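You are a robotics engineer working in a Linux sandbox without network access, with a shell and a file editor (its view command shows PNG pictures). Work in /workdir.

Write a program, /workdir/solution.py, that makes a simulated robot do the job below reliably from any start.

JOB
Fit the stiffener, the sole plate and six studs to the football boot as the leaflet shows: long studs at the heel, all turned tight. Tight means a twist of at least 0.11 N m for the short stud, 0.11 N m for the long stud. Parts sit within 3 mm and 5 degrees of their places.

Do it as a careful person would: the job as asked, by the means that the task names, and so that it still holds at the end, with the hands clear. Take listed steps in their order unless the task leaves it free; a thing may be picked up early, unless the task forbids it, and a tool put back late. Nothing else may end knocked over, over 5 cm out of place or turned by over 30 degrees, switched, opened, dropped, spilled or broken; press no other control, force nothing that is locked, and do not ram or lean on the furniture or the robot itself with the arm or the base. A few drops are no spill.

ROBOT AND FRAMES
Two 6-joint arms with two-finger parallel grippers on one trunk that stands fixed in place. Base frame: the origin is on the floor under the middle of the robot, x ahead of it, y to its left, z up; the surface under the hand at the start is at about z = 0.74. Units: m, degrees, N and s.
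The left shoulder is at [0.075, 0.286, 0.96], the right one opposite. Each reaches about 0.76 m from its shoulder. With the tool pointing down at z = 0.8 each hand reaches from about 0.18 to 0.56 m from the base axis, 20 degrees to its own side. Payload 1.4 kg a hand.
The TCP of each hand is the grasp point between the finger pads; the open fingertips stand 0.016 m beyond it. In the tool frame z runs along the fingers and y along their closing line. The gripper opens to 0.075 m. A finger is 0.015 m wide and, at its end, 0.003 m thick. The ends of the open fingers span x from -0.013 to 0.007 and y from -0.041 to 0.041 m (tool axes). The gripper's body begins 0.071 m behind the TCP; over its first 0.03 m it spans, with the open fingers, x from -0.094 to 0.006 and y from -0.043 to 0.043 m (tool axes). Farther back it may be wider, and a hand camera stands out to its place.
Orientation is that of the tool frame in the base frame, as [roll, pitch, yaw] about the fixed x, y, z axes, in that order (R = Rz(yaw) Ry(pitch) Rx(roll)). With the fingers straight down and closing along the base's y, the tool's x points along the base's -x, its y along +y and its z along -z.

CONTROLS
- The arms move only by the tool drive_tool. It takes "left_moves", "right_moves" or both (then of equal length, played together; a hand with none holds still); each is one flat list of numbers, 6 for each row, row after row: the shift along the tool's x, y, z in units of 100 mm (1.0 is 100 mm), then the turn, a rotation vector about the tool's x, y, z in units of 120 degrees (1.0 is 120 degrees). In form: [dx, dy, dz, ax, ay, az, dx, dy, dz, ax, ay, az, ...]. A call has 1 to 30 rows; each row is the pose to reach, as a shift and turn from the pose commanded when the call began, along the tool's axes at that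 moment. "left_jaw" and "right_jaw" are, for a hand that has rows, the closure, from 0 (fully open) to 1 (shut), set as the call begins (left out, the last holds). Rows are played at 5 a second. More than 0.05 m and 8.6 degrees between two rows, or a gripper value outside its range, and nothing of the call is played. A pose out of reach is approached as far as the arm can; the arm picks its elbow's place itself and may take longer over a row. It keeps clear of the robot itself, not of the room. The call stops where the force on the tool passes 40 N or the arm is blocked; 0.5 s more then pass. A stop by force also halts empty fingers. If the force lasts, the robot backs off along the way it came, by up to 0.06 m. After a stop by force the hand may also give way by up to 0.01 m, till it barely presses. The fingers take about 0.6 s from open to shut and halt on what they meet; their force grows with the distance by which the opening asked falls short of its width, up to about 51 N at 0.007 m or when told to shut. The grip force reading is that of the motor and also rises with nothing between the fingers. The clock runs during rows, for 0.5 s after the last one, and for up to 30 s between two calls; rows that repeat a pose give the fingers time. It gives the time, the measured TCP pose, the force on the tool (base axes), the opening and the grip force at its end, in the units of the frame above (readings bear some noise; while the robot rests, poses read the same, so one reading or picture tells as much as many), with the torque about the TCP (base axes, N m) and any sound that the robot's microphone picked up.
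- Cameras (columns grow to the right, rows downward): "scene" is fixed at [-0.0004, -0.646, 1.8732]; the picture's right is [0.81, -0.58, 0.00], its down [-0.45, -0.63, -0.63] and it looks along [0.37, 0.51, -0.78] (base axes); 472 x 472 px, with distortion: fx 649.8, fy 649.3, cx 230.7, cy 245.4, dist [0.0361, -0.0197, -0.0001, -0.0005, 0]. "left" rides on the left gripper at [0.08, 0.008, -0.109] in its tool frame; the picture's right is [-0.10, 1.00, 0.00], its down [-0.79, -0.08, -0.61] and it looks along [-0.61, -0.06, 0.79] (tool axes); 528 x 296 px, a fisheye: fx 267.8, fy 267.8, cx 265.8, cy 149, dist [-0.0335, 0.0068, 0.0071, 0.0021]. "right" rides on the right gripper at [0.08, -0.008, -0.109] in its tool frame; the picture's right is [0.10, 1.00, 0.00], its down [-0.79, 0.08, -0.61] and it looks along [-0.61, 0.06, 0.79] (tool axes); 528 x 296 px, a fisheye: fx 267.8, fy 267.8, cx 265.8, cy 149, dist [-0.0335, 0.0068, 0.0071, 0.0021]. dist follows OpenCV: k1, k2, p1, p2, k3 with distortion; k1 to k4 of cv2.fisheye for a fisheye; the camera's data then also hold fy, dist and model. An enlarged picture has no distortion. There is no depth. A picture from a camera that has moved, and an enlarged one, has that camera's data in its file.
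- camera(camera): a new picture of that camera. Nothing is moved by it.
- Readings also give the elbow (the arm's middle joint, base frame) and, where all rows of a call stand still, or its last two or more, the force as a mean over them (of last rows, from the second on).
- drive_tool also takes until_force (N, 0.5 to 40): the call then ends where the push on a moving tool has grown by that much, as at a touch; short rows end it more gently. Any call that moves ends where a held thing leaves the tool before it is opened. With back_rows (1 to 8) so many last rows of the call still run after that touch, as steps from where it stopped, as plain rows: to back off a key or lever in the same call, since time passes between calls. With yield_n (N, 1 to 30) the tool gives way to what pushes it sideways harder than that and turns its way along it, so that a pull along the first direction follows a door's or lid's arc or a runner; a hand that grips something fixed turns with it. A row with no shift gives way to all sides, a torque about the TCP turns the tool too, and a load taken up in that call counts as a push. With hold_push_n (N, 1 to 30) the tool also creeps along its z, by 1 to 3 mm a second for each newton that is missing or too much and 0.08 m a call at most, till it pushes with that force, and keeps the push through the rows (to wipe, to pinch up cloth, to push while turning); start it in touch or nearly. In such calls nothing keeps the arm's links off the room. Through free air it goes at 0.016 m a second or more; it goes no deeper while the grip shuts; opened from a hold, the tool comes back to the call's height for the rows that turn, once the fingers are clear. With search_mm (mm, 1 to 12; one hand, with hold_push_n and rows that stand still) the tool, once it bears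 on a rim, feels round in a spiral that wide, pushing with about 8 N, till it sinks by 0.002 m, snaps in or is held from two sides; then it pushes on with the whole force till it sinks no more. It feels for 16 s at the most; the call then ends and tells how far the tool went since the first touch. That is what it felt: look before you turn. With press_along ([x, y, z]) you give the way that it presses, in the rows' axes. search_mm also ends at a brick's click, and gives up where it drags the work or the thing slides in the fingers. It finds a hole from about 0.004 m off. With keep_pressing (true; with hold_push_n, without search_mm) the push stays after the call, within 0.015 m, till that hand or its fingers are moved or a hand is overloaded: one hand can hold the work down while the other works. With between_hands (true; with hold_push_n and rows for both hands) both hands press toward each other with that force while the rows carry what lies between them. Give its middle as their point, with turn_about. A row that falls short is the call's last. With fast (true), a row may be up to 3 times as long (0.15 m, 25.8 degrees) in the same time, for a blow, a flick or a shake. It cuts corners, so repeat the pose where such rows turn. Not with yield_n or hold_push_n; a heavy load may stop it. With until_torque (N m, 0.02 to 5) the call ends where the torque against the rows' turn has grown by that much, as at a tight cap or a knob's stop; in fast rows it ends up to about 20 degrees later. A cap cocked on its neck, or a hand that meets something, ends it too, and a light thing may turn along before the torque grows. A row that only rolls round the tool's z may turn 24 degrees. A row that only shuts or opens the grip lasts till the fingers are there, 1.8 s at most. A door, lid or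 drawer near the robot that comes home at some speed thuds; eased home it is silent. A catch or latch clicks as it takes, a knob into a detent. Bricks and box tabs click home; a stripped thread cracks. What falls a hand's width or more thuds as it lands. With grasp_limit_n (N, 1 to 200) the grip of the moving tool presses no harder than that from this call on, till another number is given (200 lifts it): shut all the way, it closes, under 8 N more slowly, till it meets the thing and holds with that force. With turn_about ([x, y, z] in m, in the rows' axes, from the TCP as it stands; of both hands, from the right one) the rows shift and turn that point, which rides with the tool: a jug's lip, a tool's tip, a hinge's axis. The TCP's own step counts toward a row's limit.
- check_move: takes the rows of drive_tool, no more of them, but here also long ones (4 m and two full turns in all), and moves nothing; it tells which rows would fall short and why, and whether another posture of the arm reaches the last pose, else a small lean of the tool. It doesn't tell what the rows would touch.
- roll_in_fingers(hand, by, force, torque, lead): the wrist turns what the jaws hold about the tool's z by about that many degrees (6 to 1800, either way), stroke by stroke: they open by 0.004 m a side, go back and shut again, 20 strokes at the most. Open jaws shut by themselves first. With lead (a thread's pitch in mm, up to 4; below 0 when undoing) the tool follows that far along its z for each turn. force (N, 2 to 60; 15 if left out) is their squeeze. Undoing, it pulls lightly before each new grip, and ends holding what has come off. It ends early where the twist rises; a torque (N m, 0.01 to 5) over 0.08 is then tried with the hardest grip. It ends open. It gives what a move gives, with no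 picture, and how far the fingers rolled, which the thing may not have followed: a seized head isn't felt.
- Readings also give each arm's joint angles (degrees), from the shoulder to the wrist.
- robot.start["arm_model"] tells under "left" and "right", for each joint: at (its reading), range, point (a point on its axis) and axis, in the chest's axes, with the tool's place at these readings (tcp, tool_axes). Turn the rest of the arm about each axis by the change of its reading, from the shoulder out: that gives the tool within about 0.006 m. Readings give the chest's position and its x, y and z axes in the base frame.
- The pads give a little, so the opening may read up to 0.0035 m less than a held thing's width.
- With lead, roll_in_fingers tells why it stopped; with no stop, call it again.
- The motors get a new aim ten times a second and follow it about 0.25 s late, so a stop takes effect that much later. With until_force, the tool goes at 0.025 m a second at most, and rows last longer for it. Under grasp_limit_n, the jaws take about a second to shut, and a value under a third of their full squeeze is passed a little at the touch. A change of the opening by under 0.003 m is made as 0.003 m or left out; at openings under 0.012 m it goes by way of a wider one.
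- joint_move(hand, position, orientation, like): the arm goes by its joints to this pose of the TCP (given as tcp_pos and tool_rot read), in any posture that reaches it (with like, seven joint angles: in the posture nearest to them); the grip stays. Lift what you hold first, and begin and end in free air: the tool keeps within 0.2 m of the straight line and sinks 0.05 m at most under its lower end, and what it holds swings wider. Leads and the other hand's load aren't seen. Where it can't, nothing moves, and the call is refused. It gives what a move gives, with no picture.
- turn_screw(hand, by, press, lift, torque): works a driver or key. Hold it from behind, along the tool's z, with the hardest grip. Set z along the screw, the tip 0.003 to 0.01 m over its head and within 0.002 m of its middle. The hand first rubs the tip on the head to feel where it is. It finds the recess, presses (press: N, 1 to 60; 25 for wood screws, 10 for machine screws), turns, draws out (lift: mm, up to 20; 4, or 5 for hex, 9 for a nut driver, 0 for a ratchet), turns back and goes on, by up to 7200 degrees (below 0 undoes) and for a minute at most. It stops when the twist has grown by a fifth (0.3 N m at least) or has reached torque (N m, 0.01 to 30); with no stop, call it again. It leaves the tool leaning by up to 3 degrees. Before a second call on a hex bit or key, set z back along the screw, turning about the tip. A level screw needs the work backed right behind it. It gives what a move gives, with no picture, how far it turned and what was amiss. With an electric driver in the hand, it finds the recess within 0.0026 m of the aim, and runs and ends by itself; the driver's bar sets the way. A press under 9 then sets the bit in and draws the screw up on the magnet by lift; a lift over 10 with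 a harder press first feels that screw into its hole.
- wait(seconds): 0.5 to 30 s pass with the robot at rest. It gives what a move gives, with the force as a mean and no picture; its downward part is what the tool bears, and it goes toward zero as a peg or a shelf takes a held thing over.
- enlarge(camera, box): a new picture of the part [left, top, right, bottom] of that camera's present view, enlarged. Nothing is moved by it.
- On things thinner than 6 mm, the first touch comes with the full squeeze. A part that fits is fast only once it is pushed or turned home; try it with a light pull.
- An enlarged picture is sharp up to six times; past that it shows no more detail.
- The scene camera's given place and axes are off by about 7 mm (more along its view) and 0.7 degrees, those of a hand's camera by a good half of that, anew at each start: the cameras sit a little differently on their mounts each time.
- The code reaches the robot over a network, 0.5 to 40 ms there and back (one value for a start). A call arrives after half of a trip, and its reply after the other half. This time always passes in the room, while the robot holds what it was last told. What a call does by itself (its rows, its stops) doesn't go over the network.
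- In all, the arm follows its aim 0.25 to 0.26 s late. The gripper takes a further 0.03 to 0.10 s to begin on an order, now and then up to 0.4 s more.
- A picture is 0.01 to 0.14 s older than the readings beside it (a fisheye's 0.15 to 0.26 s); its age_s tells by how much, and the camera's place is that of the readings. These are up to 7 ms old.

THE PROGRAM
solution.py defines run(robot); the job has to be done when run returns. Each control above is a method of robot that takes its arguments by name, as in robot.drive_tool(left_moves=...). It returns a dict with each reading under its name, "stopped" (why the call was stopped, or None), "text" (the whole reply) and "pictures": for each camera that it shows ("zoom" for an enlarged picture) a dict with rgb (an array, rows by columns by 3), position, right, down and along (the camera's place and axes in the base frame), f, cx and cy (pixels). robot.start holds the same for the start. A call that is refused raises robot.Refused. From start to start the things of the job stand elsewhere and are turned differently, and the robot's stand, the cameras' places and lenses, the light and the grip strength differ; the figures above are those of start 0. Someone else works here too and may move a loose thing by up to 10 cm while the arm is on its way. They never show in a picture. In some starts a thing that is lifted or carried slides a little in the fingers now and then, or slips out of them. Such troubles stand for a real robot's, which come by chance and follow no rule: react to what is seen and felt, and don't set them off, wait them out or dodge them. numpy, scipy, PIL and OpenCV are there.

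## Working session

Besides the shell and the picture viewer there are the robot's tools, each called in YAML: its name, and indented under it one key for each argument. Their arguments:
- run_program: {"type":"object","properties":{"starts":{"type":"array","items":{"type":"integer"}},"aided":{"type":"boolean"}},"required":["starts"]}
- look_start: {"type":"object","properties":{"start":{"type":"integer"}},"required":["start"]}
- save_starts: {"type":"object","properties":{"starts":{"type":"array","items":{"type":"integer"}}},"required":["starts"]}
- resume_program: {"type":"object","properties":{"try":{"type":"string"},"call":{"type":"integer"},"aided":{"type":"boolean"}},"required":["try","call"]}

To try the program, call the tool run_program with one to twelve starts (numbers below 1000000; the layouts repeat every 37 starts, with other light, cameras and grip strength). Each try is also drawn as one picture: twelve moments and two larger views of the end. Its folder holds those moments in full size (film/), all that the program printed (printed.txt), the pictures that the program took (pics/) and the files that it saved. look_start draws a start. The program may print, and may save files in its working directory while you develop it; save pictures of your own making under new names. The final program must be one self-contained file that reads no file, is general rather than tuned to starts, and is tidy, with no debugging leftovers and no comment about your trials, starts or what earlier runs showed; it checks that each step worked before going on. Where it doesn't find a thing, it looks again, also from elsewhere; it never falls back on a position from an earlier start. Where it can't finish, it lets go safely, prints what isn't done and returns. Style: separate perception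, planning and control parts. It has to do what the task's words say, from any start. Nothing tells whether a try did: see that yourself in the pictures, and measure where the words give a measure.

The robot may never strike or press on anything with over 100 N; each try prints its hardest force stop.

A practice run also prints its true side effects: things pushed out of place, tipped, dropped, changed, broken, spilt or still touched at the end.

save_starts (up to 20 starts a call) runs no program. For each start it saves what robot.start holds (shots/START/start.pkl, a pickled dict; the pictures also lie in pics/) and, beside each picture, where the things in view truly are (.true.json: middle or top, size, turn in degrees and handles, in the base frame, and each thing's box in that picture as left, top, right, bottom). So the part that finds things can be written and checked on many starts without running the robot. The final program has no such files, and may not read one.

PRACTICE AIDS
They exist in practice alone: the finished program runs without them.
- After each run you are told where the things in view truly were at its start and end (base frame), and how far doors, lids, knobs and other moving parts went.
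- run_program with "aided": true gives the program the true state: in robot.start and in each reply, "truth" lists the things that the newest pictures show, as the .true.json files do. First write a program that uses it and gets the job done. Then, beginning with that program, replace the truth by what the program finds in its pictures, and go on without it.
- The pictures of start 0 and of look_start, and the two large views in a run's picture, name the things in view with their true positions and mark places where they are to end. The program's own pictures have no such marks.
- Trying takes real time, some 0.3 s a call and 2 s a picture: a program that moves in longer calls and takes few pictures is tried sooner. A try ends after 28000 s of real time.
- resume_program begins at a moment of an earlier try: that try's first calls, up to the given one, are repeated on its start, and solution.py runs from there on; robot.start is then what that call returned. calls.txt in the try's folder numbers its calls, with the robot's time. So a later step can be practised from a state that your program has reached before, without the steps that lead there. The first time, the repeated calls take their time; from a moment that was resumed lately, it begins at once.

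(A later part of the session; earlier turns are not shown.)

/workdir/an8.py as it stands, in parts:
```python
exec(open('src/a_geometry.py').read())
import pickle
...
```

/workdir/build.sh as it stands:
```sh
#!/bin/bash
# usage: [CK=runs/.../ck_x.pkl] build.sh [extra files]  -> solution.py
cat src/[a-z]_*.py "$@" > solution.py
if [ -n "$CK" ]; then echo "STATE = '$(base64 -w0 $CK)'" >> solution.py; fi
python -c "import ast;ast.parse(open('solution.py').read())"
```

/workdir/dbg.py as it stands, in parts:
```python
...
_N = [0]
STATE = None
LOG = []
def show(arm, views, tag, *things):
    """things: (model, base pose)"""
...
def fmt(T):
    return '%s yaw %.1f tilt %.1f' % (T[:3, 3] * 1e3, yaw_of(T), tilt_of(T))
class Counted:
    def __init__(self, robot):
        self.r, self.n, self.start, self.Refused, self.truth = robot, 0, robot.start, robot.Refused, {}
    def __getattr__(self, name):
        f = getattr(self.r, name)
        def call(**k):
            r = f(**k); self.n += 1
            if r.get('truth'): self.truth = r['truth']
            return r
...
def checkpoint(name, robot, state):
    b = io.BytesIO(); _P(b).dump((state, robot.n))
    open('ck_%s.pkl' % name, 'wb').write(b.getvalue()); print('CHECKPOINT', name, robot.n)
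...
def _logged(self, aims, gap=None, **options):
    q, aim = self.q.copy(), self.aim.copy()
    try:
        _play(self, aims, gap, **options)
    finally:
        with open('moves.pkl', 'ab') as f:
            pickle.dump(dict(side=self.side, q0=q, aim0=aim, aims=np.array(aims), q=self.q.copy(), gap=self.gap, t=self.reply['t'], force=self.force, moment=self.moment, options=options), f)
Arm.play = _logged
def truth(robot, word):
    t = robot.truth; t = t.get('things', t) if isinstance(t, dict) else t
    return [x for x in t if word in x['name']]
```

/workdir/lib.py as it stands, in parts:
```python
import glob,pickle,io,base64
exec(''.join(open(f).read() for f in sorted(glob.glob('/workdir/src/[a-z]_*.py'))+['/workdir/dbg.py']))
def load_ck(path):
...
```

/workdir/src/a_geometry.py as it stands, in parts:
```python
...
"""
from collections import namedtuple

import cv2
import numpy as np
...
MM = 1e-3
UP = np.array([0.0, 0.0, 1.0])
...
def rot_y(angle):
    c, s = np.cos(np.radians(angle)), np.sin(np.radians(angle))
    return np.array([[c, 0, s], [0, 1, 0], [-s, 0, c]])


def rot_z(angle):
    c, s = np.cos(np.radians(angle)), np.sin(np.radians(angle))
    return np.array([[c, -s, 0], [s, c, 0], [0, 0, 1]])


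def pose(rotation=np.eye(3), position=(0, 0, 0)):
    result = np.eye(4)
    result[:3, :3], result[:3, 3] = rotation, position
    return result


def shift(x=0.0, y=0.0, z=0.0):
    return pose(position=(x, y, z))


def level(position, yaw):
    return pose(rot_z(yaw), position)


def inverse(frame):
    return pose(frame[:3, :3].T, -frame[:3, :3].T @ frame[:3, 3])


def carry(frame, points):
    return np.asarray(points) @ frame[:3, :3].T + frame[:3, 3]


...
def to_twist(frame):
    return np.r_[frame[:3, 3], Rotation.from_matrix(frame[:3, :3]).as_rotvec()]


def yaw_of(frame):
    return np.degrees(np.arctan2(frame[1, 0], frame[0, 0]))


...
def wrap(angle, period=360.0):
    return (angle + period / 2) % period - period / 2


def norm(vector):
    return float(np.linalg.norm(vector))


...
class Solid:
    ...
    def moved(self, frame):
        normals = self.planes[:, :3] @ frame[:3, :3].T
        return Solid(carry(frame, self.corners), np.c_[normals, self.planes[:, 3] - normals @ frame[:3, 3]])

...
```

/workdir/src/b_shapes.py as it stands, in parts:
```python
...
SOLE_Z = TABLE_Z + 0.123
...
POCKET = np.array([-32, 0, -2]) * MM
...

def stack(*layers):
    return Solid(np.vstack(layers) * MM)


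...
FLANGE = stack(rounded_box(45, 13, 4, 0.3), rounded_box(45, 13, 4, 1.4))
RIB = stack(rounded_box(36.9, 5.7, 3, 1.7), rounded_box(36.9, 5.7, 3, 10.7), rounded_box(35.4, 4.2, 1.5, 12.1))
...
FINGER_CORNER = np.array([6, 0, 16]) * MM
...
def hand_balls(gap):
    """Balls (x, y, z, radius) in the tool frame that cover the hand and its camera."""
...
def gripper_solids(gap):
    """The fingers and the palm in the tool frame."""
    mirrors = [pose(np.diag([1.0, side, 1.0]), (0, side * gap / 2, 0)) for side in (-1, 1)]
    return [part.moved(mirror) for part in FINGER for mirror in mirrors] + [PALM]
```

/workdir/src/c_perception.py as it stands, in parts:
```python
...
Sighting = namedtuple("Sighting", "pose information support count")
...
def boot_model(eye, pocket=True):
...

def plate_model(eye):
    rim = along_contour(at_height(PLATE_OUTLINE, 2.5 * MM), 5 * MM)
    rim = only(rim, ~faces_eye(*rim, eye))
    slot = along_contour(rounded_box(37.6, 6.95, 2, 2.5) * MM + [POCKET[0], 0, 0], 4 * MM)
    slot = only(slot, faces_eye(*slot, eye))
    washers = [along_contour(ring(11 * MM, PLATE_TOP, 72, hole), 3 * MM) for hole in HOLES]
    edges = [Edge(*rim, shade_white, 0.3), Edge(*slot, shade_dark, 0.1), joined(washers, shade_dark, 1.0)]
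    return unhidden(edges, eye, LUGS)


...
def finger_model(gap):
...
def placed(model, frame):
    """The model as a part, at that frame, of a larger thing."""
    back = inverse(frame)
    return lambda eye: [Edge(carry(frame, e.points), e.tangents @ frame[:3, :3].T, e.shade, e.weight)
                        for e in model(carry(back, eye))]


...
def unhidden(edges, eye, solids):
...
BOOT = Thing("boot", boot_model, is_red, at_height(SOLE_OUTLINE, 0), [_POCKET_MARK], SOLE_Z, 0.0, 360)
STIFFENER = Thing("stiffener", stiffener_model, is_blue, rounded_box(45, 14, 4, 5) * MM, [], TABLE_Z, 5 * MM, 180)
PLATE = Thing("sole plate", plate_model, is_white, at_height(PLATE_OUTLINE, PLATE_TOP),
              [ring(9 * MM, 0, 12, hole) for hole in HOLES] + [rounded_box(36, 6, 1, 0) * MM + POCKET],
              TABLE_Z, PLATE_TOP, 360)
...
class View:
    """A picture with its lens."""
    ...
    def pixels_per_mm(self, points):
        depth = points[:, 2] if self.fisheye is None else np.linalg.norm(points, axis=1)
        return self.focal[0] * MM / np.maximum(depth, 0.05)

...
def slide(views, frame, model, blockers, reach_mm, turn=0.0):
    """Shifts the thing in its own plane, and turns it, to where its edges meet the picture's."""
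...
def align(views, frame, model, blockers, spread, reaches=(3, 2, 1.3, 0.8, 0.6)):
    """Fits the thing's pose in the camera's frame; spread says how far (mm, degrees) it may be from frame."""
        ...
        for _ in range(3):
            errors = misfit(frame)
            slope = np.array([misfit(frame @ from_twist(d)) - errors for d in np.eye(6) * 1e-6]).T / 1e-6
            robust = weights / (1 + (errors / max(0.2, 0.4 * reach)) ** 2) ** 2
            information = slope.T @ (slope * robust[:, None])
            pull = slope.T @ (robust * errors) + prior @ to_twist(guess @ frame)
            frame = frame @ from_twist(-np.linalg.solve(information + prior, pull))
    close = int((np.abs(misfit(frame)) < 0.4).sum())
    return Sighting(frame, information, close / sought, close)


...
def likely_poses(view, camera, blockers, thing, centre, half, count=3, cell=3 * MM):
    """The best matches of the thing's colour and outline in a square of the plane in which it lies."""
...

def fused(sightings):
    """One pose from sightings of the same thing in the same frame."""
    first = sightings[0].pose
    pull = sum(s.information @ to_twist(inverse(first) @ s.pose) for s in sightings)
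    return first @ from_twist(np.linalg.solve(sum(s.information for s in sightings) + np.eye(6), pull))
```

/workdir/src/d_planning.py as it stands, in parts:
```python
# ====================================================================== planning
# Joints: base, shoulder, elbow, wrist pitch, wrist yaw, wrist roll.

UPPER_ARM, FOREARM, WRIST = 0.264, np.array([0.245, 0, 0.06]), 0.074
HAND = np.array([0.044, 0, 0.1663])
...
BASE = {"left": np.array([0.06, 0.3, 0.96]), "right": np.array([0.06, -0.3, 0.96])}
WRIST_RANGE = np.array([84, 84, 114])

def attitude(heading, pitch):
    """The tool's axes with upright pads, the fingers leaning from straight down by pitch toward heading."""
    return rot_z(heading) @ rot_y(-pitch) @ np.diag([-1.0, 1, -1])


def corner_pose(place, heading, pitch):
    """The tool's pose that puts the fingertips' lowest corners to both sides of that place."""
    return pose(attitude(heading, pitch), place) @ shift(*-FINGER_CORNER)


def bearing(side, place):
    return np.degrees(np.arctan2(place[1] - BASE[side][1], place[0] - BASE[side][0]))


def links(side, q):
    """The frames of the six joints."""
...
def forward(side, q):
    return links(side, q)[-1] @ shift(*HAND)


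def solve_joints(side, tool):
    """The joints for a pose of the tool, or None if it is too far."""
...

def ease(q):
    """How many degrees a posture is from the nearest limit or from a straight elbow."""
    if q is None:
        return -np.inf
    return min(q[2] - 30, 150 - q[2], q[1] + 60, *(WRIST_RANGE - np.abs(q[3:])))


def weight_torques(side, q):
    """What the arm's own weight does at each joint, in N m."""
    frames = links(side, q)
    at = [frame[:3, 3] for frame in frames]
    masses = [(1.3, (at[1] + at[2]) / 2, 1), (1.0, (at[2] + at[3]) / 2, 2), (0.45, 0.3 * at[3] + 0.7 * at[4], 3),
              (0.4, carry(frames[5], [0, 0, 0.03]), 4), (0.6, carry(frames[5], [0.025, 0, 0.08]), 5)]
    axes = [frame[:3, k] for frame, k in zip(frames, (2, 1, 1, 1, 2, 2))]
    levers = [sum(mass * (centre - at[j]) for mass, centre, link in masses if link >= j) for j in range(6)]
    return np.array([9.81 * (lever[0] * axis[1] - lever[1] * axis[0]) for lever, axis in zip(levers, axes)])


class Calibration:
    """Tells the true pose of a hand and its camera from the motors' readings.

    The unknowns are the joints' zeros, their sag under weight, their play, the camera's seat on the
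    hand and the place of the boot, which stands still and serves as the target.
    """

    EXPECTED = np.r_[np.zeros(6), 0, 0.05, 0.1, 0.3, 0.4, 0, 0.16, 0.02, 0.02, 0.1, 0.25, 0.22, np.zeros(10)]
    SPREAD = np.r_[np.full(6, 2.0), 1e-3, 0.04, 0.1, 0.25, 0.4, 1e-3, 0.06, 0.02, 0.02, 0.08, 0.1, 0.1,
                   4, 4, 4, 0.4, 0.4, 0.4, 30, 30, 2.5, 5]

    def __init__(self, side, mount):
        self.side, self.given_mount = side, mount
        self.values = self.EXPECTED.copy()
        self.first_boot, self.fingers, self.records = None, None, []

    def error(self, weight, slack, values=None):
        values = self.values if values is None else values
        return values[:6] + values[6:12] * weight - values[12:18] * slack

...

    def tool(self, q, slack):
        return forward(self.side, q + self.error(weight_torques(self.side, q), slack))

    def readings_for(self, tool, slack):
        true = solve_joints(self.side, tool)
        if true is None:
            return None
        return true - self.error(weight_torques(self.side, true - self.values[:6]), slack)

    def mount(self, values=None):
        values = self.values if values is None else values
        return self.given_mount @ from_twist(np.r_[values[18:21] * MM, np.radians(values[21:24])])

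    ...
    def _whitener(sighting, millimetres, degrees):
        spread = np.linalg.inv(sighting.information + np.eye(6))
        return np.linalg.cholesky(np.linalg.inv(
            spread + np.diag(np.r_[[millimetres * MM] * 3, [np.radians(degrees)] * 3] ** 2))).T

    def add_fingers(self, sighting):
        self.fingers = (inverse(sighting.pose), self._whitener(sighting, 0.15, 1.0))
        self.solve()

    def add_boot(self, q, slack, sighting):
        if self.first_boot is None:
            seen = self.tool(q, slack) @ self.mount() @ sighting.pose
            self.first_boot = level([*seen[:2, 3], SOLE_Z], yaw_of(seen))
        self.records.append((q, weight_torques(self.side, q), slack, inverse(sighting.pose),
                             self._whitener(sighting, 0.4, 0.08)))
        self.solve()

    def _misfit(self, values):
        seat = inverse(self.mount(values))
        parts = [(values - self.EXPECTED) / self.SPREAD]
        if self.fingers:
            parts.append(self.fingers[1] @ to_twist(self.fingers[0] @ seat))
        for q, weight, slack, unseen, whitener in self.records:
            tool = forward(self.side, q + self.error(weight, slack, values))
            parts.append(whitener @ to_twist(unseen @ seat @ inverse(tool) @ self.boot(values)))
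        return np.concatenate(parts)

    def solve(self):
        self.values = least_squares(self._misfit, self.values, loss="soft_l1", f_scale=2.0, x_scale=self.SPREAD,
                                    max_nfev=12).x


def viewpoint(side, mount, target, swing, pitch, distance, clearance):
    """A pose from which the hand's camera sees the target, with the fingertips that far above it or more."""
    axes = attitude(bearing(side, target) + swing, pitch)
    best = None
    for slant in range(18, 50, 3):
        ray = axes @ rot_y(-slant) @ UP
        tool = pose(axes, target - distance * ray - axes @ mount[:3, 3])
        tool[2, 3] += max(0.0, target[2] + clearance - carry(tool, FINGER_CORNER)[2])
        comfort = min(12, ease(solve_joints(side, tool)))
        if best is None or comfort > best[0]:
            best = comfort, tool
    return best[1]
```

```bash
cd /workdir; python - <<'E'
p='src/d_planning.py'; s=open(p).read()
a=s.index("def ease(q):"); b=s.index("def weight_torques")
s=s[:a]+'''def ease(q):
    """How many degrees a posture has to spare before a limit or a nearly straight elbow."""
    if q is None:
        return -np.inf
    return min((q[2] - 42) / 2, 150 - q[2], q[1] + 60, *(WRIST_RANGE - np.abs(q[3:])))


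def ease_at(side, tool):
    return ease(solve_joints(side, tool))


def levers(side, q, point):
    """How far a point of the tool goes for one degree of each joint, as columns."""
    frames = links(side, q)
    place = carry(frames[-1], HAND + point)
    return np.radians([np.cross(frame[:3, k], place - frame[:3, 3]) for frame, k in zip(frames, JOINT_AXES)]).T


'''+s[b:]
s=s.replace("WRIST_RANGE = np.array([84, 84, 114])","""JOINT_AXES = (2, 1, 1, 1, 2, 2)
WRIST_RANGE = np.array([81, 81, 111])
STIFFNESS = np.radians([80, 80, 80, 10, 10, 10])  # N m for each degree
CRUISE_Z = SOLE_Z + 0.07""")
s=s.replace("zip(frames, (2, 1, 1, 1, 2, 2))","zip(frames, JOINT_AXES)").replace("    levers = [sum","    moments = [sum").replace("9.81 * (lever[0] * axis[1] - lever[1] * axis[0]) for lever, axis in zip(levers, axes)","9.81 * (moment[0] * axis[1] - moment[1] * axis[0]) for moment, axis in zip(moments, axes)")
s=s.replace("np.zeros(6), 0, 0.05, 0.1, 0.3, 0.4, 0, 0.16, 0.02, 0.02, 0.1, 0.25, 0.22,","np.zeros(6), 0.08, 0.04, 0.08, 0.3, 0.5, 0.5, 0.13, 0.01, 0.01, 0.06, 0.18, 0.16,")
s=s.replace("1e-3, 0.04, 0.1, 0.25, 0.4, 1e-3, 0.06, 0.02, 0.02, 0.08, 0.1, 0.1,","0.02, 0.02, 0.05, 0.2, 0.3, 0.1, 0.06, 0.01, 0.01, 0.06, 0.1, 0.1,")
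s=s.replace("""    def error(self, weight, slack, values=None):""","""    def error(self, load, slack, values=None):""").replace("values[6:12] * weight -","values[6:12] * load -")
s=s.replace("""    def tool(self, q, slack):
        return forward(self.side, q + self.error(weight_torques(self.side, q), slack))

    def readings_for(self, tool, slack):
        true = solve_joints(self.side, tool)
        if true is None:
            return None
        return true - self.error(weight_torques(self.side, true - self.values[:6]), slack)
""","""    def readings_for(self, true):
        return true - self.error(weight_torques(self.side, true - self.values[:6]), 0.0)
""")
s=s.replace("""    def add_boot(self, q, slack, sighting):
        if self.first_boot is None:
            seen = self.tool(q, slack) @ self.mount() @ sighting.pose
""","""    def add_boot(self, q, load, slack, sighting):
        if self.first_boot is None:
            seen = forward(self.side, q + self.error(load, slack)) @ self.mount() @ sighting.pose
""").replace("(q, weight_torques(self.side, q), slack, inverse(sighting.pose),\n                             self._whitener(sighting, 0.4, 0.08))","(q, load, slack, inverse(sighting.pose), self._whitener(sighting, 0.4, 0.1))")
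s=s.replace("for q, weight, slack, unseen","for q, load, slack, unseen").replace("self.error(weight, slack, values))","self.error(load, slack, values))")
s=s[:s.index("def viewpoint")]+'''def corner_of(tool):
    return carry(tool, FINGER_CORNER)


def heading_of(tool):
    return np.degrees(np.arctan2(-tool[0, 1], tool[1, 1]))


def pitch_of(tool):
    fingers = rot_z(-heading_of(tool)) @ tool[:3, 2]
    return np.degrees(np.arctan2(fingers[0], -fingers[2]))


def polar(side, tool):
    """Bearing, distance and height of the fingertips, and the hand's swing from the bearing and its pitch."""
    place = corner_of(tool)
    angle = bearing(side, place)
    return np.array([angle, norm((place - BASE[side])[:2]), place[2], wrap(heading_of(tool) - angle), pitch_of(tool)])


def within_reach(side, angle, distance, z, swing, pitch, spare=0.0):
    """The pose with these polar figures, drawn in toward the arm's base as far as it takes."""
    tools = [corner_pose([*(BASE[side] + rot_z(angle) @ [d, 0, 0])[:2], z], angle + swing, pitch)
             for d in np.arange(distance, min(distance, 0.25) - 0.005, -0.01)]
    return next((tool for tool in tools if ease_at(side, tool) >= spare),
                max(tools, key=lambda tool: ease_at(side, tool)))


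def route(side, start, goal):
    """Poses that lead from start to goal: up, across above everything on the table, and down."""
    def climb(tool):
        angle, distance, z, swing, pitch = polar(side, tool)
        spare = min(0.0, ease_at(side, tool))
        heights = np.linspace(z, CRUISE_Z, 2 + int((CRUISE_Z - z) / 0.03))[1:] if z < CRUISE_Z else []
        return [tool] + [within_reach(side, angle, distance, height, swing, pitch, spare) for height in heights]

    up, down = climb(start), climb(goal)
    first, last = polar(side, up[-1]), polar(side, down[-1])
    count = int(np.abs((last - first) / [8, 0.06, 0.06, 15, 15]).max()) + 1
    across = [within_reach(side, *figures) for figures in np.linspace(first, last, count + 1)[1:-1]]
    return up[1:] + across + down[::-1]


def backed_off(side, tool, height):
    """The pose from which the shoulder alone lowers the fingertips by that much to this pose."""
    q = solve_joints(side, tool)
    if q is None:
        return shift(z=height) @ tool
    return forward(side, q + np.eye(6)[1] * height / levers(side, q, FINGER_CORNER)[2, 1])


def balls_at(tool, gap):
    balls = hand_balls(gap)
    return carry(tool, balls[:, :3]), balls[:, 3]


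def room_beside_boot(tool, gap, boot):
    """How far the hand keeps from the boot, its stand and the leaflet behind them."""
    centres, radii = balls_at(tool, gap)
    local = carry(inverse(boot), centres)
    return min((np.linalg.norm(np.maximum(np.abs(local - middle) - half, 0), axis=1) - radii).min()
               for middle, half in BOOT_BOXES)


def room_between(tool, other, gap=0.075):
    (centres, radii), (others, other_radii) = balls_at(tool, gap), balls_at(other, gap)
    return (np.linalg.norm(centres[:, None] - others, axis=2) - radii[:, None] - other_radii).min()


def looking_pose(mount, target, heading, elevation, distance, slant):
    """The pose from which the camera sees the target that many degrees (slant) off the fingers' direction."""
    axes = attitude(heading, 90 - elevation - slant)
    eye = target - distance * rot_z(heading) @ rot_y(elevation)[:, 0]
    return pose(axes, eye - axes @ mount[:3, 3])


def overlook(side, mount, target, distance):
    """A pose that shows the target from well above, clear of the fingers."""
    tools = [looking_pose(mount, target, bearing(side, target), elevation, distance, 18)
             for elevation in range(64, 25, -4)]
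    return max(tools, key=lambda tool: min(10, ease_at(side, tool)))


def watching_pose(side, mount, target, heading, elevation, others):
    """The nearest pose from which to watch the target along about that heading, clear of the other hand's poses."""
    for distance in np.arange(0.22, 0.46, 0.02):
        for turn, rise, slant in product((0, 10, -10), (0, -5), (20, 27, 36)):
            tool = looking_pose(mount, target, heading + turn, elevation + rise, distance, slant)
            if (ease_at(side, tool) > 5 and balls_at(tool, 0.075)[0][:, 2].min() > SOLE_Z + 0.04
                    and min(room_between(tool, other) for other in others) > 0.04):
                return tool
    raise Trouble("the %s camera finds no place to watch from" % side)


def rib_grasp(side, part, boot):
    """A pose and an opening to take the stiffener by its rib and lay it in the pocket, or None.

    The jaws may be askew: the light part turns to lie flat between them as they shut.
    """
    for skew in range(0, 31, 5):
        gap, options = 0.034 + 0.0005 * skew, []
        for sign, flip, ahead, pitch in product({-1, 1} if skew else {0}, (0, 180), (-0.016, 0, 0.016), (38, 42, 46)):
            grip = corner_pose([ahead, 0, RIB_GRIP_Z], 0, pitch)
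            tool = part @ pose(rot_z(flip)) @ level([ahead, 0, 0], sign * skew) @ shift(-ahead) @ grip
            spare = min(ease_at(side, tool), ease_at(side, boot @ shift(*(POCKET + 0.02 * UP)) @ grip),
                        (room_beside_boot(tool, gap, boot) - 0.012) / MM)
            if spare >= 2:
                options.append((min(spare, 12) - abs(ahead) * 150 - 0.2 * pitch, tool))
        if options:
            return max(options, key=lambda option: option[0])[1], gap
    return None


def raking_poses(side, part):
    """Two poses between which the shut fingertips draw one end of the stiffener toward the arm."""
    end = min((carry(part, [x, 0, 5 * MM]) for x in (-0.026, 0.026)), key=lambda p: norm(p - BASE[side]))
    outward = rot_z(bearing(side, end))[:, 0]
    for pitch, roll in ((44, 0), (48, 0), (52, 30), (56, 30)):
        axes = attitude(bearing(side, end), pitch) @ rot_z(roll)
        tools = [pose(axes, end + way * outward) @ shift(*-FINGER_CORNER) for way in (0.022, -0.04)]
        if ease_at(side, tools[0]) > (2 if pitch < 56 else -3):
            return tools
    raise Trouble("the stiffener lies out of reach")


def lug_grasp(side, part, boot):
    """A pose and an opening to take the plate by the ends of the lug that will lie nearer to the arm."""
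    toward = np.sign(carry(inverse(boot), BASE[side])[1])
    grips = [corner_pose([POCKET[0], toward * 21.5 * MM, LUG_GRIP_Z], -toward * 90, pitch) for pitch in (30, 35, 40)]
    grip = max(grips, key=lambda g: min(10, ease_at(side, part @ g), ease_at(side, boot @ shift(z=0.03) @ g)))
    return part @ grip, 0.058
'''
s=s.replace("# ====================================================================== planning\n# Joints: base, shoulder, elbow, wrist pitch, wrist yaw, wrist roll.\n",'''# ====================================================================== planning
# Joints: base, shoulder, elbow, wrist pitch, wrist yaw, wrist roll.
''')
s=s.replace("""CRUISE_Z = SOLE_Z + 0.07
""","""CRUISE_Z = SOLE_Z + 0.07
RIB_GRIP_Z, LUG_GRIP_Z, STUD_GRIP_Z = 4.2 * MM, 4.8 * MM, 2.4 * MM


class Trouble(Exception):
    \"\"\"A step cannot go on as it is.\"\"\"
""")
open(p,'w').write(s)

p='src/b_shapes.py'; s=open(p).read()
s=s.replace("""

def stack(""","""BOOT_BOXES = np.array([[(0, 0, -60), (142, 52, 62)], [(0, 0, -117), (160, 75, 8)], [(-85, -60, -95), (20, 45, 25)],
                       [(70, 290, 0), (190, 110, 150)]]) * MM


def stack(""",1)
open(p,'w').write(s)
p='src/a_geometry.py'; s=open(p).read()
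s=s.replace("from collections import namedtuple\n","from collections import namedtuple\nfrom itertools import product\n")
open(p,'w').write(s)
p='src/c_perception.py'; s=open(p).read()
s=s.replace("return Sighting(frame, information, close / sought, close)","return Sighting(frame, information + prior, close / sought, close)")
s=s.replace('''def fused(''','''def relative(part, base, eye, depth_error):
    """The part's sighting in the frame of the base's, both seen from the eye, with the doubts of both."""
    back = inverse(part.pose) @ base.pose
    turn, lever = back[:3, :3], np.cross(np.eye(3), back[:3, 3])
    transfer = np.block([[turn, lever @ turn], [np.zeros((3, 3)), turn]])
    ray = np.r_[carry(inverse(part.pose), eye) * depth_error, 0, 0, 0]
    spread = (np.linalg.inv(part.information) + transfer @ np.linalg.inv(base.information) @ transfer.T
              + np.outer(ray, ray) + np.diag(np.r_[[0.1 * MM] * 3, np.radians([0.1] * 3)] ** 2))
    return part._replace(pose=inverse(back), information=np.linalg.inv(spread))


def fused(''')
open(p,'w').write(s)
E
cat > src/e_control.py <<'E'


# ====================================================================== control

class Arm:
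    """One arm with its camera. Poses are true ones, as far as the calibration knows.

    The joints are springs with dry friction, so the arm keeps its own aim for each joint and sends that as rows.
    """

    LOOSE = np.array([1, 0, 0, 0, 1, 1])  # joints whose play no weight takes up

    def __init__(self, robot, side):
        self.robot, self.side = robot, side
        self.slack, self.q = np.zeros(6), None
        picture = robot.start["pictures"][side]
        self.lens = View(picture)
        left, _, right = np.linalg.svd(np.array([picture["right"], picture["down"], picture["along"]]).T)
        camera = pose(left @ right, picture["position"])
        self.calibration = Calibration(side, inverse(self._read_pose(robot.start)) @ camera)
        self._take(robot.start)
        self.aim = self.q.copy()
        self.lag = {1: np.array([0.3, 1.0, 0.7, 0.9, 0.65, 0.6]), -1: -np.array([0.3, 1.4, 1.2, 0.9, 0.65, 0.6])}
        self.kick = {1: np.array([0.6, 2.0, 1.0, 1.5, 1.1, 1.0]), -1: np.array([0.6, 2.4, 1.9, 1.5, 1.1, 1.0])}

    # ---- readings

    def _read_pose(self, reply):
        rotation = Rotation.from_euler("xyz", reply[self.side + "_tool_rot"], degrees=True).as_matrix()
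        return pose(rotation, reply[self.side + "_tcp_pos"])

    def _take(self, reply):
        """Reads the joints, refined by the tool's place, which is told more finely than they are."""
        angles = np.array(reply[self.side + "_joint angles"])[[0, 1, 3, 4, 5, 6]] - [0, 0, 0, 0, 90, 0]
        q = angles * ([-1, 1, 1, 1, 1, -1] if self.side == "left" else [1, 1, 1, 1, -1, 1])
        slope = levers(self.side, q, np.zeros(3))
        miss = np.array(reply[self.side + "_tcp_pos"]) - forward(self.side, q)[:3, 3]
        q = q + slope.T @ np.linalg.solve(slope @ slope.T + 1e-6 * np.eye(3), miss)
        if self.q is not None:
            self.slack = np.clip(self.slack + (q - self.q) / self.calibration.play, -1, 1)
        self.q, self.gap, self.reply = q, reply[self.side + "_finger_gap"], reply

    @property
    def rest(self):
        """How far the aim lies from a joint that no spring pulls."""
        return (self.lag[1] + self.lag[-1]) / 2

    @property
    def friction(self):
        return (self.lag[1] - self.lag[-1]) / 2

    @property
    def load(self):
        return weight_torques(self.side, self.q) - STIFFNESS * (self.aim - self.q - self.rest)

    @property
    def joints(self):
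        return self.q + self.calibration.error(self.load, self.slack)

    @property
    def tool(self):
        return forward(self.side, self.joints)

    @property
    def camera(self):
        return self.tool @ self.calibration.mount()

    @property
    def boot(self):
        return self.calibration.boot()

    def joints_for(self, tool):
        q = solve_joints(self.side, tool)
        if ease(q) < -5:
            raise Trouble("a pose is out of reach of the %s arm" % self.side)
        return q

    # ---- moves

    def play(self, aims, gap=None, **options):
        """Sends aims for the joints as rows, 30 to a call."""
        for first in range(0, len(aims), 30):
            back = inverse(forward(self.side, self.aim))
            twists = np.array([to_twist(back @ forward(self.side, q)) for q in aims[first:first + 30]])
            options[self.side + "_moves"] = np.c_[twists[:, :3] * 10, np.degrees(twists[:, 3:]) / 120].ravel().tolist()
            if gap is not None:
                options[self.side + "_jaw"] = float(np.clip(1 - gap / 0.075, 0, 1))
            self._take(self.robot.drive_tool(**options))
            self.aim = np.array(aims[first:first + 30][-1], float)
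            if self.reply["stopped"] or "out of reach" in self.reply["text"]:
                raise Trouble("the %s arm was stopped (%s)" % (self.side, self.reply["stopped"] or "out of reach"))

    def rows(self, aims, pace=1.0):
        """Rows from the present aim through these aims, as long as the pace allows."""
        result, last = [], self.aim
        for aim in aims:
            count = 1
            while True:
                between = np.linspace(last, aim, count + 1)
                frames = [forward(self.side, q) for q in between]
                steps = np.array([to_twist(inverse(a) @ b) for a, b in zip(frames, frames[1:])])
                excess = max(np.linalg.norm(steps[:, :3], axis=1).max() / (0.045 * pace),
                             np.degrees(np.linalg.norm(steps[:, 3:], axis=1).max()) / (8 * pace))
                if excess <= 1:
                    break
                count = max(count + 1, int(count * excess))
            result += list(between[1:])
            last = aim
        return result

    def led(self, way):
        """Aims that lead the joints along a way by as much as play and friction hold them back."""
        aims, last, side = [], self.joints, self.slack
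        for q in way:
            share = np.clip((q - last) / 0.3, -1, 1)
            side = np.where(np.abs(share) > 0.3, np.sign(share), side)
            drive = np.where(self.LOOSE & (np.abs(share) < 0.5), 0.5 * side, share)
            aims.append(self.calibration.readings_for(q) + self.calibration.play * side + self.rest
                        + drive * self.friction)
            last = q
        return aims

    def move(self, *tools, pace=1.0, gap=None, hold=3, **options):
        """Goes through the poses, straight in the joints from one to the next."""
        self.move_joints([self.joints_for(tool) for tool in tools], pace, gap, hold, **options)

    def move_joints(self, way, pace=1.0, gap=None, hold=3, **options):
        travel = way[-1] - (way[-2] if len(way) > 1 else self.joints)
        aims = self.rows(self.led(way), pace)
        self.play(aims + aims[-1:] * hold, gap, **options)
        for j in np.nonzero(np.abs(travel) > 2.5)[0]:
            lag = self.lag[int(np.sign(travel[j]))]
            lag[j] += 0.25 * np.clip(self.aim[j] - self.q[j] - lag[j], -0.5, 0.5)

    def travel(self, goal, pace=1.0, gap=None):
        self.move(*route(self.side, self.tool, goal), pace=pace, gap=gap)

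    def at_ease(self, slack=None):
        """Offsets of the aim that leave each joint well within its friction, and its play taken up."""
        return self.rest + 0.5 * self.LOOSE * self.friction * (self.slack if slack is None else slack)

    def relax(self):
        self.play(self.rows([self.q + self.at_ease()]) + [self.q + self.at_ease()] * 2)

    def nudge(self, change):
        """Moves joints by less than their friction would let them, with one short kick each."""
        before, change = self.joints, np.clip(change, -1.0, 1.0)
        sign = np.sign(change)
        slack = np.where(sign, sign, self.slack)
        start = self.q + self.calibration.play * (slack - self.slack)
        kick = np.where(sign > 0, self.kick[1], self.kick[-1])
        peak = np.where(sign, start + sign * kick + change / 0.6, start + self.at_ease())
        after = start + change + self.at_ease(slack)
        rows = self.rows([peak, after], 1.05)
        if len(rows) > 2 and np.count_nonzero(change) > 1:
            first = np.where(np.arange(6) == np.argmax(np.abs(peak - self.aim) * [1, 2, 1, 0.5, 0.5, 0.1]), change, 0)
            self.nudge(first)
            return self.nudge(change - first)
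        self.play(rows + [after] * 2)
        went = (self.joints - before) * sign
        for j in np.nonzero(change)[0]:
            kick, short = self.kick[int(sign[j])], abs(change[j]) - went[j]
            stuck = went[j] < min(0.04, 0.4 * abs(change[j]))
            kick[j] = np.clip(kick[j] + (0.1 + 0.5 * short if stuck else np.clip(0.6 * short, -0.3, 0.3)), 0.2, 3.4)

    def correction(self, goal, point, within, height, degrees):
        """The change of the joints that is still due before the tool is at the goal.

        Small misses are left to the base, the wrist's pitch and, for the height, the shoulder.
        """
        tool, q = self.tool, self.joints
        slope = levers(self.side, q, point)
        if np.degrees(norm(to_twist(inverse(tool) @ goal)[3:])) > degrees:
            change = self.joints_for(goal) - q
            return np.where(np.abs(change) > [0.03, 0.06, 0.08, 0.1, 0.15, 0.15], change, 0)
        change = np.zeros(6)
        change[[0, 1, 3]] = np.linalg.solve(slope[:, [0, 1, 3]], carry(goal, point) - carry(tool, point))
        effect = np.linalg.norm(slope * change, axis=0) / MM
        return np.where(effect > [within, height, 0, within, 0, 0], change, 0)

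    def settle(self, goal, point=FINGER_CORNER, within=0.5, height=0.8, degrees=1.5, tries=12):
        """Brings a point of the tool to its place in the goal pose, within so many mm across and in height."""
        for _ in range(tries):
            change = self.correction(goal, point, within, height, degrees)
            if not change.any():
                return True
            if np.abs(change).max() > 2.0:
                self.move_joints([self.joints + change], pace=0.3)
            else:
                self.nudge(change)
        return False

    def pushing(self, q, newtons):
        """What the aims must lie beyond the joints for the fingertips to push down with that force."""
        return -newtons * np.degrees(levers(self.side, q, FINGER_CORNER)[2]) / STIFFNESS

    def lower(self, depth):
        """Lets the fingertips down by the shoulder alone."""
        start = self.q + self.at_ease()
        turn = -depth / levers(self.side, self.q, FINGER_CORNER)[2, 1]
        shoulder = np.eye(6)[1]
        aims = [start + shoulder * (self.friction[1] + 0.15 + part) for part in np.linspace(0, turn, 4)]
        self.play(self.rows(aims) + aims[-1:] * 3)

    def press(self, newtons):
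        """Pushes straight down on what the fingers hold against."""
        aim = self.q + self.at_ease() + self.pushing(self.q, newtons) + np.eye(6)[1] * self.friction[1]
        self.play(self.rows([aim], 0.3) + [aim] * 3)

    def grip(self, gap, newtons=None, rows=3):
        options = {} if newtons is None else {"grasp_limit_n": newtons}
        self.play([self.aim] * rows, gap, **options)

    # ---- pictures

    def picture(self):
        return View(self.robot.camera(camera=self.side)["pictures"][self.side])

    def close_up(self, points, margin=8 * MM):
        """An enlarged picture of these places."""
        points = carry(inverse(self.camera), points)
        pixels = self.lens.pixels(points)
        border = margin / MM * self.lens.pixels_per_mm(points).max()
        low, high = pixels.min(0) - border, pixels.max(0) + border
        half = np.clip((high - low) / 2, 44, self.lens.size / 2)
        middle = np.clip((low + high) / 2, half, self.lens.size - half)
        box = [int(v) for v in np.r_[middle - half, middle + half]]
        return View(self.robot.enlarge(camera=self.side, box=box)["pictures"]["zoom"])

    def close_ups(self, thing, frame, margin=8 * MM):
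        """Enlarged pictures of a thing: a long one in two halves."""
        points = thing.outline
        halves = [points[points[:, 0] < 0.02], points[points[:, 0] > -0.02]] if thing.marks else [points]
        return [self.close_up(carry(frame, half), margin) for half in halves]

    def blockers(self, solids=()):
        """The gripper and these bodies of the base frame, in the camera's frame."""
        seat, back = inverse(self.calibration.mount()), inverse(self.camera)
        return [solid.moved(seat) for solid in gripper_solids(self.gap)] + [solid.moved(back) for solid in solids]

    def locate(self, views, model, guess, spread, reach_mm=0, turn=0, solids=()):
        """Fits a thing near the guessed pose; the sighting's pose is in the base frame."""
        camera, blockers = self.camera, self.blockers(solids)
        frame = inverse(camera) @ guess
        if reach_mm:
            frame = slide(views, frame, model, blockers, reach_mm, turn)
        wide = (7, 5, 4) if reach_mm >= 15 else ()
        sighting = align(views, frame, model, blockers, spread, wide + (3, 2, 1.3, 0.8, 0.6))
        return sighting._replace(pose=camera @ sighting.pose)
E
cat > src/f_job.py <<'E'


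# ====================================================================== the job

class Job:
    def __init__(self, robot):
        self.robot = robot
        self.left, self.right = Arm(robot, "left"), Arm(robot, "right")

    def other(self, arm):
        return self.left if arm is self.right else self.right

    def seen_by(self, arm, frame):
        """A pose known to the other arm, in this arm's terms; the boot is their common ground."""
        return arm.boot @ inverse(self.other(arm).boot) @ frame

    def other_hand(self, arm):
        other = self.other(arm)
        return [solid.moved(self.seen_by(arm, other.tool)) for solid in gripper_solids(other.gap)]

    def park(self, arm):
        outward = np.sign(BASE[arm.side][1])
        arm.travel(within_reach(arm.side, 15 * outward, 0.28, 1.0, 0, 10))

    # ---- finding things

    def spot(self, arm, thing, centre, half):
        """Looks for a thing round a place from where the camera is now."""
        unsure = 1.0 if len(arm.calibration.records) > 3 else 4.0
        for _, guess in likely_poses(arm.picture(), arm.camera, arm.blockers(), thing, centre, half):
            views = arm.close_ups(thing, guess, 25 * MM)
            sighting = arm.locate(views, thing.model, guess, (10, 10, 4 * unsure, 0.7 * unsure, 0.7 * unsure, 5), 18, 6)
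            for _ in range(2):
                if sighting.support < 0.7:
                    sighting = arm.locate(views, thing.model, sighting.pose, (10, 10, 2 * unsure, unsure, unsure, 5), 8, 2)
            note(arm, views, "spot " + thing.name, thing.model, sighting)
            if sighting.support > 0.45 and sighting.count > 25:
                return sighting.pose
        return None

    def find(self, arm, thing, near):
        """Looks for a thing from one place after another, first round the place near."""
        places = [BASE[arm.side] + rot_z(angle) @ [distance, 0, 0]
                  for angle in (0, -30, 30) for distance in (0.42, 0.58, 0.28)]
        for place in [near] + sorted(places, key=lambda place: norm(place[:2] - near[:2])):
            target = np.array([*place[:2], thing.level])
            height = 0.36 if thing is BOOT else 0.42
            arm.travel(overlook(arm.side, arm.calibration.mount(), target, height), gap=0.075)
            frame = self.spot(arm, thing, target, 0.36)
            if frame is not None:
                return frame
        raise Trouble("the %s is not to be seen" % thing.name)

    # ---- getting to know the arms

    def seat_camera(self, arm):
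        """Finds from the fingertips where the camera sits on the hand."""
        views = [arm.close_up([carry(arm.tool, [0, side * arm.gap / 2, 8 * MM])], 15 * MM) for side in (-1, 1)]
        model, seat = finger_model(arm.gap), inverse(arm.calibration.mount())
        facing = pose(position=carry(seat, FINGER_CORNER))
        frame = slide(views, facing, placed(model, inverse(facing) @ seat), [], 11) @ inverse(facing) @ seat
        sighting = align(views, frame, model, [], (6, 6, 6, 0.5, 0.5, 0.5), (4, 3, 2, 1.3, 0.8, 0.5))
        log("fingers", sighting.support)
        if sighting.support > 0.7:
            arm.calibration.add_fingers(sighting)
        return sighting.support > 0.7

    def calibrate(self, arm):
        """Looks at the boot from many postures to learn how the arm's readings err."""
        outward = np.sign(BASE[arm.side][1])
        for angle in (15, 0, 30):
            arm.travel(within_reach(arm.side, angle * outward, 0.28, 1.0, 0, angle / 3), gap=0.075)
            if self.seat_camera(arm):
                break
        else:
            raise Trouble("the %s camera doesn't see its fingers" % arm.side)
        boot = self.find(arm, BOOT, np.array([0.5, 0.0]))
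        for inward, aside, height, swing, pitch in (
                (0.09, 0.03, 0.09, 0, 28), (0.05, 0.05, 0.06, 45, 33), (0.05, 0.05, 0.06, -45, 33),
                (0, 0, 0.04, -30, 46), (0, 0, 0.04, 30, 46), (0, 0.08, 0.04, 0, 40), (0.01, -0.06, 0.04, 0, 48),
                (0.07, 0.04, 0.07, 20, 25), (0.02, 0.05, 0.03, -20, 38), (0.03, 0.0, 0.04, 10, 42)):
            place = np.array([boot[0, 3] - inward, boot[1, 3] + aside * outward, SOLE_Z + height])
            angle, distance = polar(arm.side, corner_pose(place, 0, 0))[:2]
            arm.move(within_reach(arm.side, angle, distance, place[2], swing, pitch, 4))
            new = len(arm.calibration.records) < 3
            views = arm.close_ups(BOOT, boot, (15 if new else 5) * MM)
            sighting = arm.locate(views, boot_model, boot, (10, 10, 10, 4, 4, 4), 25 if new else 8, 4 if new else 1)
            for _ in range(2):
                if sighting.support < 0.75:
                    sighting = arm.locate(views, boot_model, sighting.pose, (10, 10, 10, 4, 4, 4), 15, 2)
            note(arm, views, "calibrate", boot_model, sighting)
            if sighting.support > 0.55:
                arm.calibration.add_boot(arm.q, arm.load, arm.slack,
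                                         sighting._replace(pose=inverse(arm.camera) @ sighting.pose))
                boot = arm.boot
        log("calibration", arm.calibration.values, "misfit", np.sqrt(np.mean(arm.calibration._misfit(arm.calibration.values)[34:] ** 2)), arm.lag)
        if len(arm.calibration.records) < 5:
            raise Trouble("the %s camera doesn't see the boot well" % arm.side)
        self.park(arm)

    # ---- the stiffener and the plate

    def refit(self, arm, thing, frame, reach_mm=6, turn=2, spread=(4, 4, 1.5, 0.4, 0.4, 3)):
        views = arm.close_ups(thing, frame, (6 + reach_mm) * MM)
        sighting = arm.locate(views, thing.model, frame, spread, reach_mm, turn)
        note(arm, views, thing.name, thing.model, sighting)
        if sighting.support < 0.45:
            raise Trouble("the %s is not where it was" % thing.name)
        return sighting.pose

    def rake(self, arm, part):
        """Draws a far stiffener nearer by one end."""
        first, last = raking_poses(arm.side, part)
        arm.travel(backed_off(arm.side, first, 0.035), gap=0.0)
        first, last = raking_poses(arm.side, self.refit(arm, STIFFENER, part, 12, 5))
        arm.move(backed_off(arm.side, first, 0.018), pace=0.3)
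        arm.settle(first, within=1.5, degrees=3)
        arm.move(*[shift(*(last - first)[:3, 3] * share) @ first for share in (0.25, 0.5, 0.75, 1)], pace=0.2)
        arm.move(shift(z=0.03) @ last)

    def take(self, arm, thing, part, plan, width):
        """Grips a part that lies on the table and lifts it; gives its pose in the hand."""
        tool, gap = plan
        grip = inverse(part) @ tool
        arm.travel(backed_off(arm.side, tool, 0.035), gap=gap)
        part = self.refit(arm, thing, part, 14, 4, (5, 5, 4, 0.4, 0.4, 3))
        arm.move(shift(z=0.009) @ part @ grip, pace=0.3)
        for _ in range(3):
            arm.settle(part @ grip, within=0.7)
            part = self.refit(arm, thing, part, 3, 1)
            if not arm.correction(part @ grip, FINGER_CORNER, 1.2, 1.2, 3).any():
                break
        arm.grip(0.0, 200, rows=6)
        log("gap", arm.gap)
        if not width - 4 * MM < arm.gap < width + 1.5 * MM:
            arm.grip(gap)
            raise Trouble("the fingers missed the %s" % thing.name)
        tool = arm.tool
        part = level(corner_of(tool), wrap(heading_of(tool) - yaw_of(part), 90)) @ shift(*-corner_of(tool)) @ part
        arm.move(*[within_reach(arm.side, *(polar(arm.side, tool) + [0, 0, height, 0, 0]), -2) for height in (0.015, 0.04)], pace=0.3)
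        return inverse(arm.tool) @ self.refit(arm, thing, arm.tool @ inverse(tool) @ part, 8, 3, (5, 5, 3, 3, 3, 3))

    def watch_boot(self, watcher, target, heading, elevation, tools):
        """Stations the other arm's camera and lets it find the boot, before the hand at work hides it."""
        watcher.travel(watching_pose(watcher.side, watcher.calibration.mount(), carry(watcher.boot, target),
                                     heading, elevation, [self.seen_by(watcher, tool) for tool in tools]), gap=0.075)
        watcher.relax()

    def sight_boot(self, arm, model=boot_model, solids=()):
        views = arm.close_ups(BOOT, arm.boot, 4 * MM)
        sighting = arm.locate(views, model, arm.boot, (2, 2, 2, 0.5, 0.5, 0.5), 4, 0, solids)
        note(arm, views, "boot", model, sighting)
        return sighting

    def sight_part(self, arm, thing, boot, guess, reach_mm, solids=()):
        """Where a part is on the boot, as this camera sees it."""
        views = arm.close_ups(thing, boot.pose @ guess, (6 + reach_mm) * MM)
        sighting = arm.locate(views, thing.model, boot.pose @ guess, (4, 4, 3, 1.5, 1.5, 2), reach_mm, 1, solids)
        note(arm, views, thing.name, thing.model, sighting)
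        if sighting.support < 0.35:
            raise Trouble("the %s is not to be seen over the boot" % thing.name)
        return relative(sighting, boot, arm.camera[:3, 3], 0.002)

    def lay(self, arm, thing, held, seat, hover, heading, degrees):
        """Brings the held part to its seat on the boot, as the other arm's camera guides it, and lets it go."""
        watcher, point = self.other(arm), held[:3, 3]
        goal = arm.boot @ seat @ inverse(held)
        self.watch_boot(watcher, seat[:3, 3], heading, 38, [goal, shift(z=0.07) @ goal])
        boot = self.sight_boot(watcher, boot_model if thing is STIFFENER else stiffened_boot_model)
        arm.travel(backed_off(arm.side, goal, 0.035), pace=0.6)
        held = inverse(arm.tool) @ self.refit(arm, thing, arm.tool @ held, 6, 2, (4, 4, 3, 3, 3, 3))
        goal = arm.boot @ seat @ inverse(held)
        arm.move(backed_off(arm.side, goal, hover + 0.008), pace=0.3)
        for attempt in range(8):
            arm.settle(backed_off(arm.side, goal, hover), point, 0.3, 1.0, degrees, tries=5)
            sightings = [self.sight_part(watcher, thing, boot, inverse(goal @ held @ inverse(seat)) @ arm.tool @ held, 3,
                                         self.other_hand(watcher))]
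            if thing is STIFFENER:
                own = self.sight_boot(arm, solids=[solid.moved(arm.tool @ held) for solid in (FLANGE, RIB)])
                sightings.append(self.sight_part(arm, thing, own, inverse(own.pose) @ arm.tool @ held, 0))
            where = fused(sightings)
            log("lay", [offset(seat, s.pose) for s in sightings], offset(seat, where))
            goal = arm.tool @ held @ inverse(where) @ seat @ inverse(held)
            if not arm.correction(backed_off(arm.side, goal, hover), point, 0.45, 1.5, 1.3 * degrees).any():
                break
        arm.lower(hover + 0.002)
        where = self.sight_part(watcher, thing, boot, seat, 3, self.other_hand(watcher)).pose
        log("lowered", offset(seat, where))
        arm.press(3)
        where = self.sight_part(watcher, thing, boot, where, 0, self.other_hand(watcher)).pose
        log("pressed", offset(seat, where))
        arm.relax()
        arm.grip(arm.gap + 0.02)
        arm.move(backed_off(arm.side, arm.tool, 0.035), pace=0.4)
        where = self.sight_part(watcher, thing, boot, where, 2, self.other_hand(watcher)).pose
        log("let go", offset(seat, where))
        return where

    def fit_stiffener(self):
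        arm = self.left
        near = BASE[arm.side] + [0.54, 0, 0]
        for _ in range(4):
            part = self.find(arm, STIFFENER, near)
            near = part[:3, 3]
            plan = rib_grasp(arm.side, part, arm.boot)
            if plan:
                break
            self.rake(arm, part)
        held = self.take(arm, STIFFENER, part, plan, 11.4 * MM)
        if abs(wrap(heading_of(inverse(held)))) > 90:
            held = held @ pose(rot_z(180))
        self.lay(arm, STIFFENER, held, shift(*POCKET), 6 * MM, 25, 0.7)

    def fit_plate(self):
        arm = self.left
        part = self.find(arm, PLATE, BASE[arm.side] + [0.38, 0, 0])
        held = self.take(arm, PLATE, part, lug_grasp(arm.side, part, arm.boot), 40 * MM)
        self.lay(arm, PLATE, held, np.eye(4), 13 * MM, 55, 0.35)
E
python - <<'E'
p='/workdir/src/c_perception.py'; s=open(p).read()
s=s.replace('''def plate_model(''','''def stiffened_boot_model(eye):
    return unhidden(boot_model(eye, pocket=False), eye, [RIB.moved(shift(*POCKET))])


def plate_model(''',1)
open(p,'w').write(s)
p='/workdir/dbg.py'; s=open(p).read()
s=s.replace("force=self.force, moment=self.moment,","force=self.reply[self.side + '_force'], moment=self.reply[self.side + '_moment'], joints=self.joints,")
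s+='''def log(*a):
    print('%5.0f %4d' % (ROBOT[0].t, ROBOT[0].n), *[round(x, 4) if isinstance(x, float) else x for x in a])
def note(arm, views, tag, model, s):
    show(arm, views, tag.replace(' ', '_'), (model, s.pose))
    log('  o%03d' % _N[0], arm.side[0], tag, fmt(s.pose), '%.2f' % s.support, s.count)
def offset(a, b):
    t = to_twist(inverse(a) @ b)
    return '(%.1f %.1f %.1f | %.1f %.1f %.1f)' % (*(t[:3] * 1e3), *np.degrees(t[3:]))
def tr(word):
    return [(x['centre'], x['yaw'], x['tilt']) for x in truth(ROBOT[0], word)]
'''
s=s.replace("LOG = []","ROBOT = [None]").replace("robot.Refused, {}","robot.Refused, {}\n        ROBOT[0] = self; self.t = 0").replace("r = f(**k); self.n += 1","r = f(**k); self.n += 1; self.t = r.get('t', self.t)")
open(p,'w').write(s)
E
cat > exp6.py <<'E'

def run(robot):
    robot = Counted(robot); job = Job(robot)
    job.park(job.right)
    job.calibrate(job.left); job.calibrate(job.right)
    checkpoint('cal', robot, job)
    job.fit_stiffener(); log(tr('stiff'))
    checkpoint('stiff', robot, job)
    job.fit_plate(); log(tr('plate'))
    checkpoint('plate', robot, job)
E
./build.sh dbg.py exp6.py
```

```text
(no output)
```

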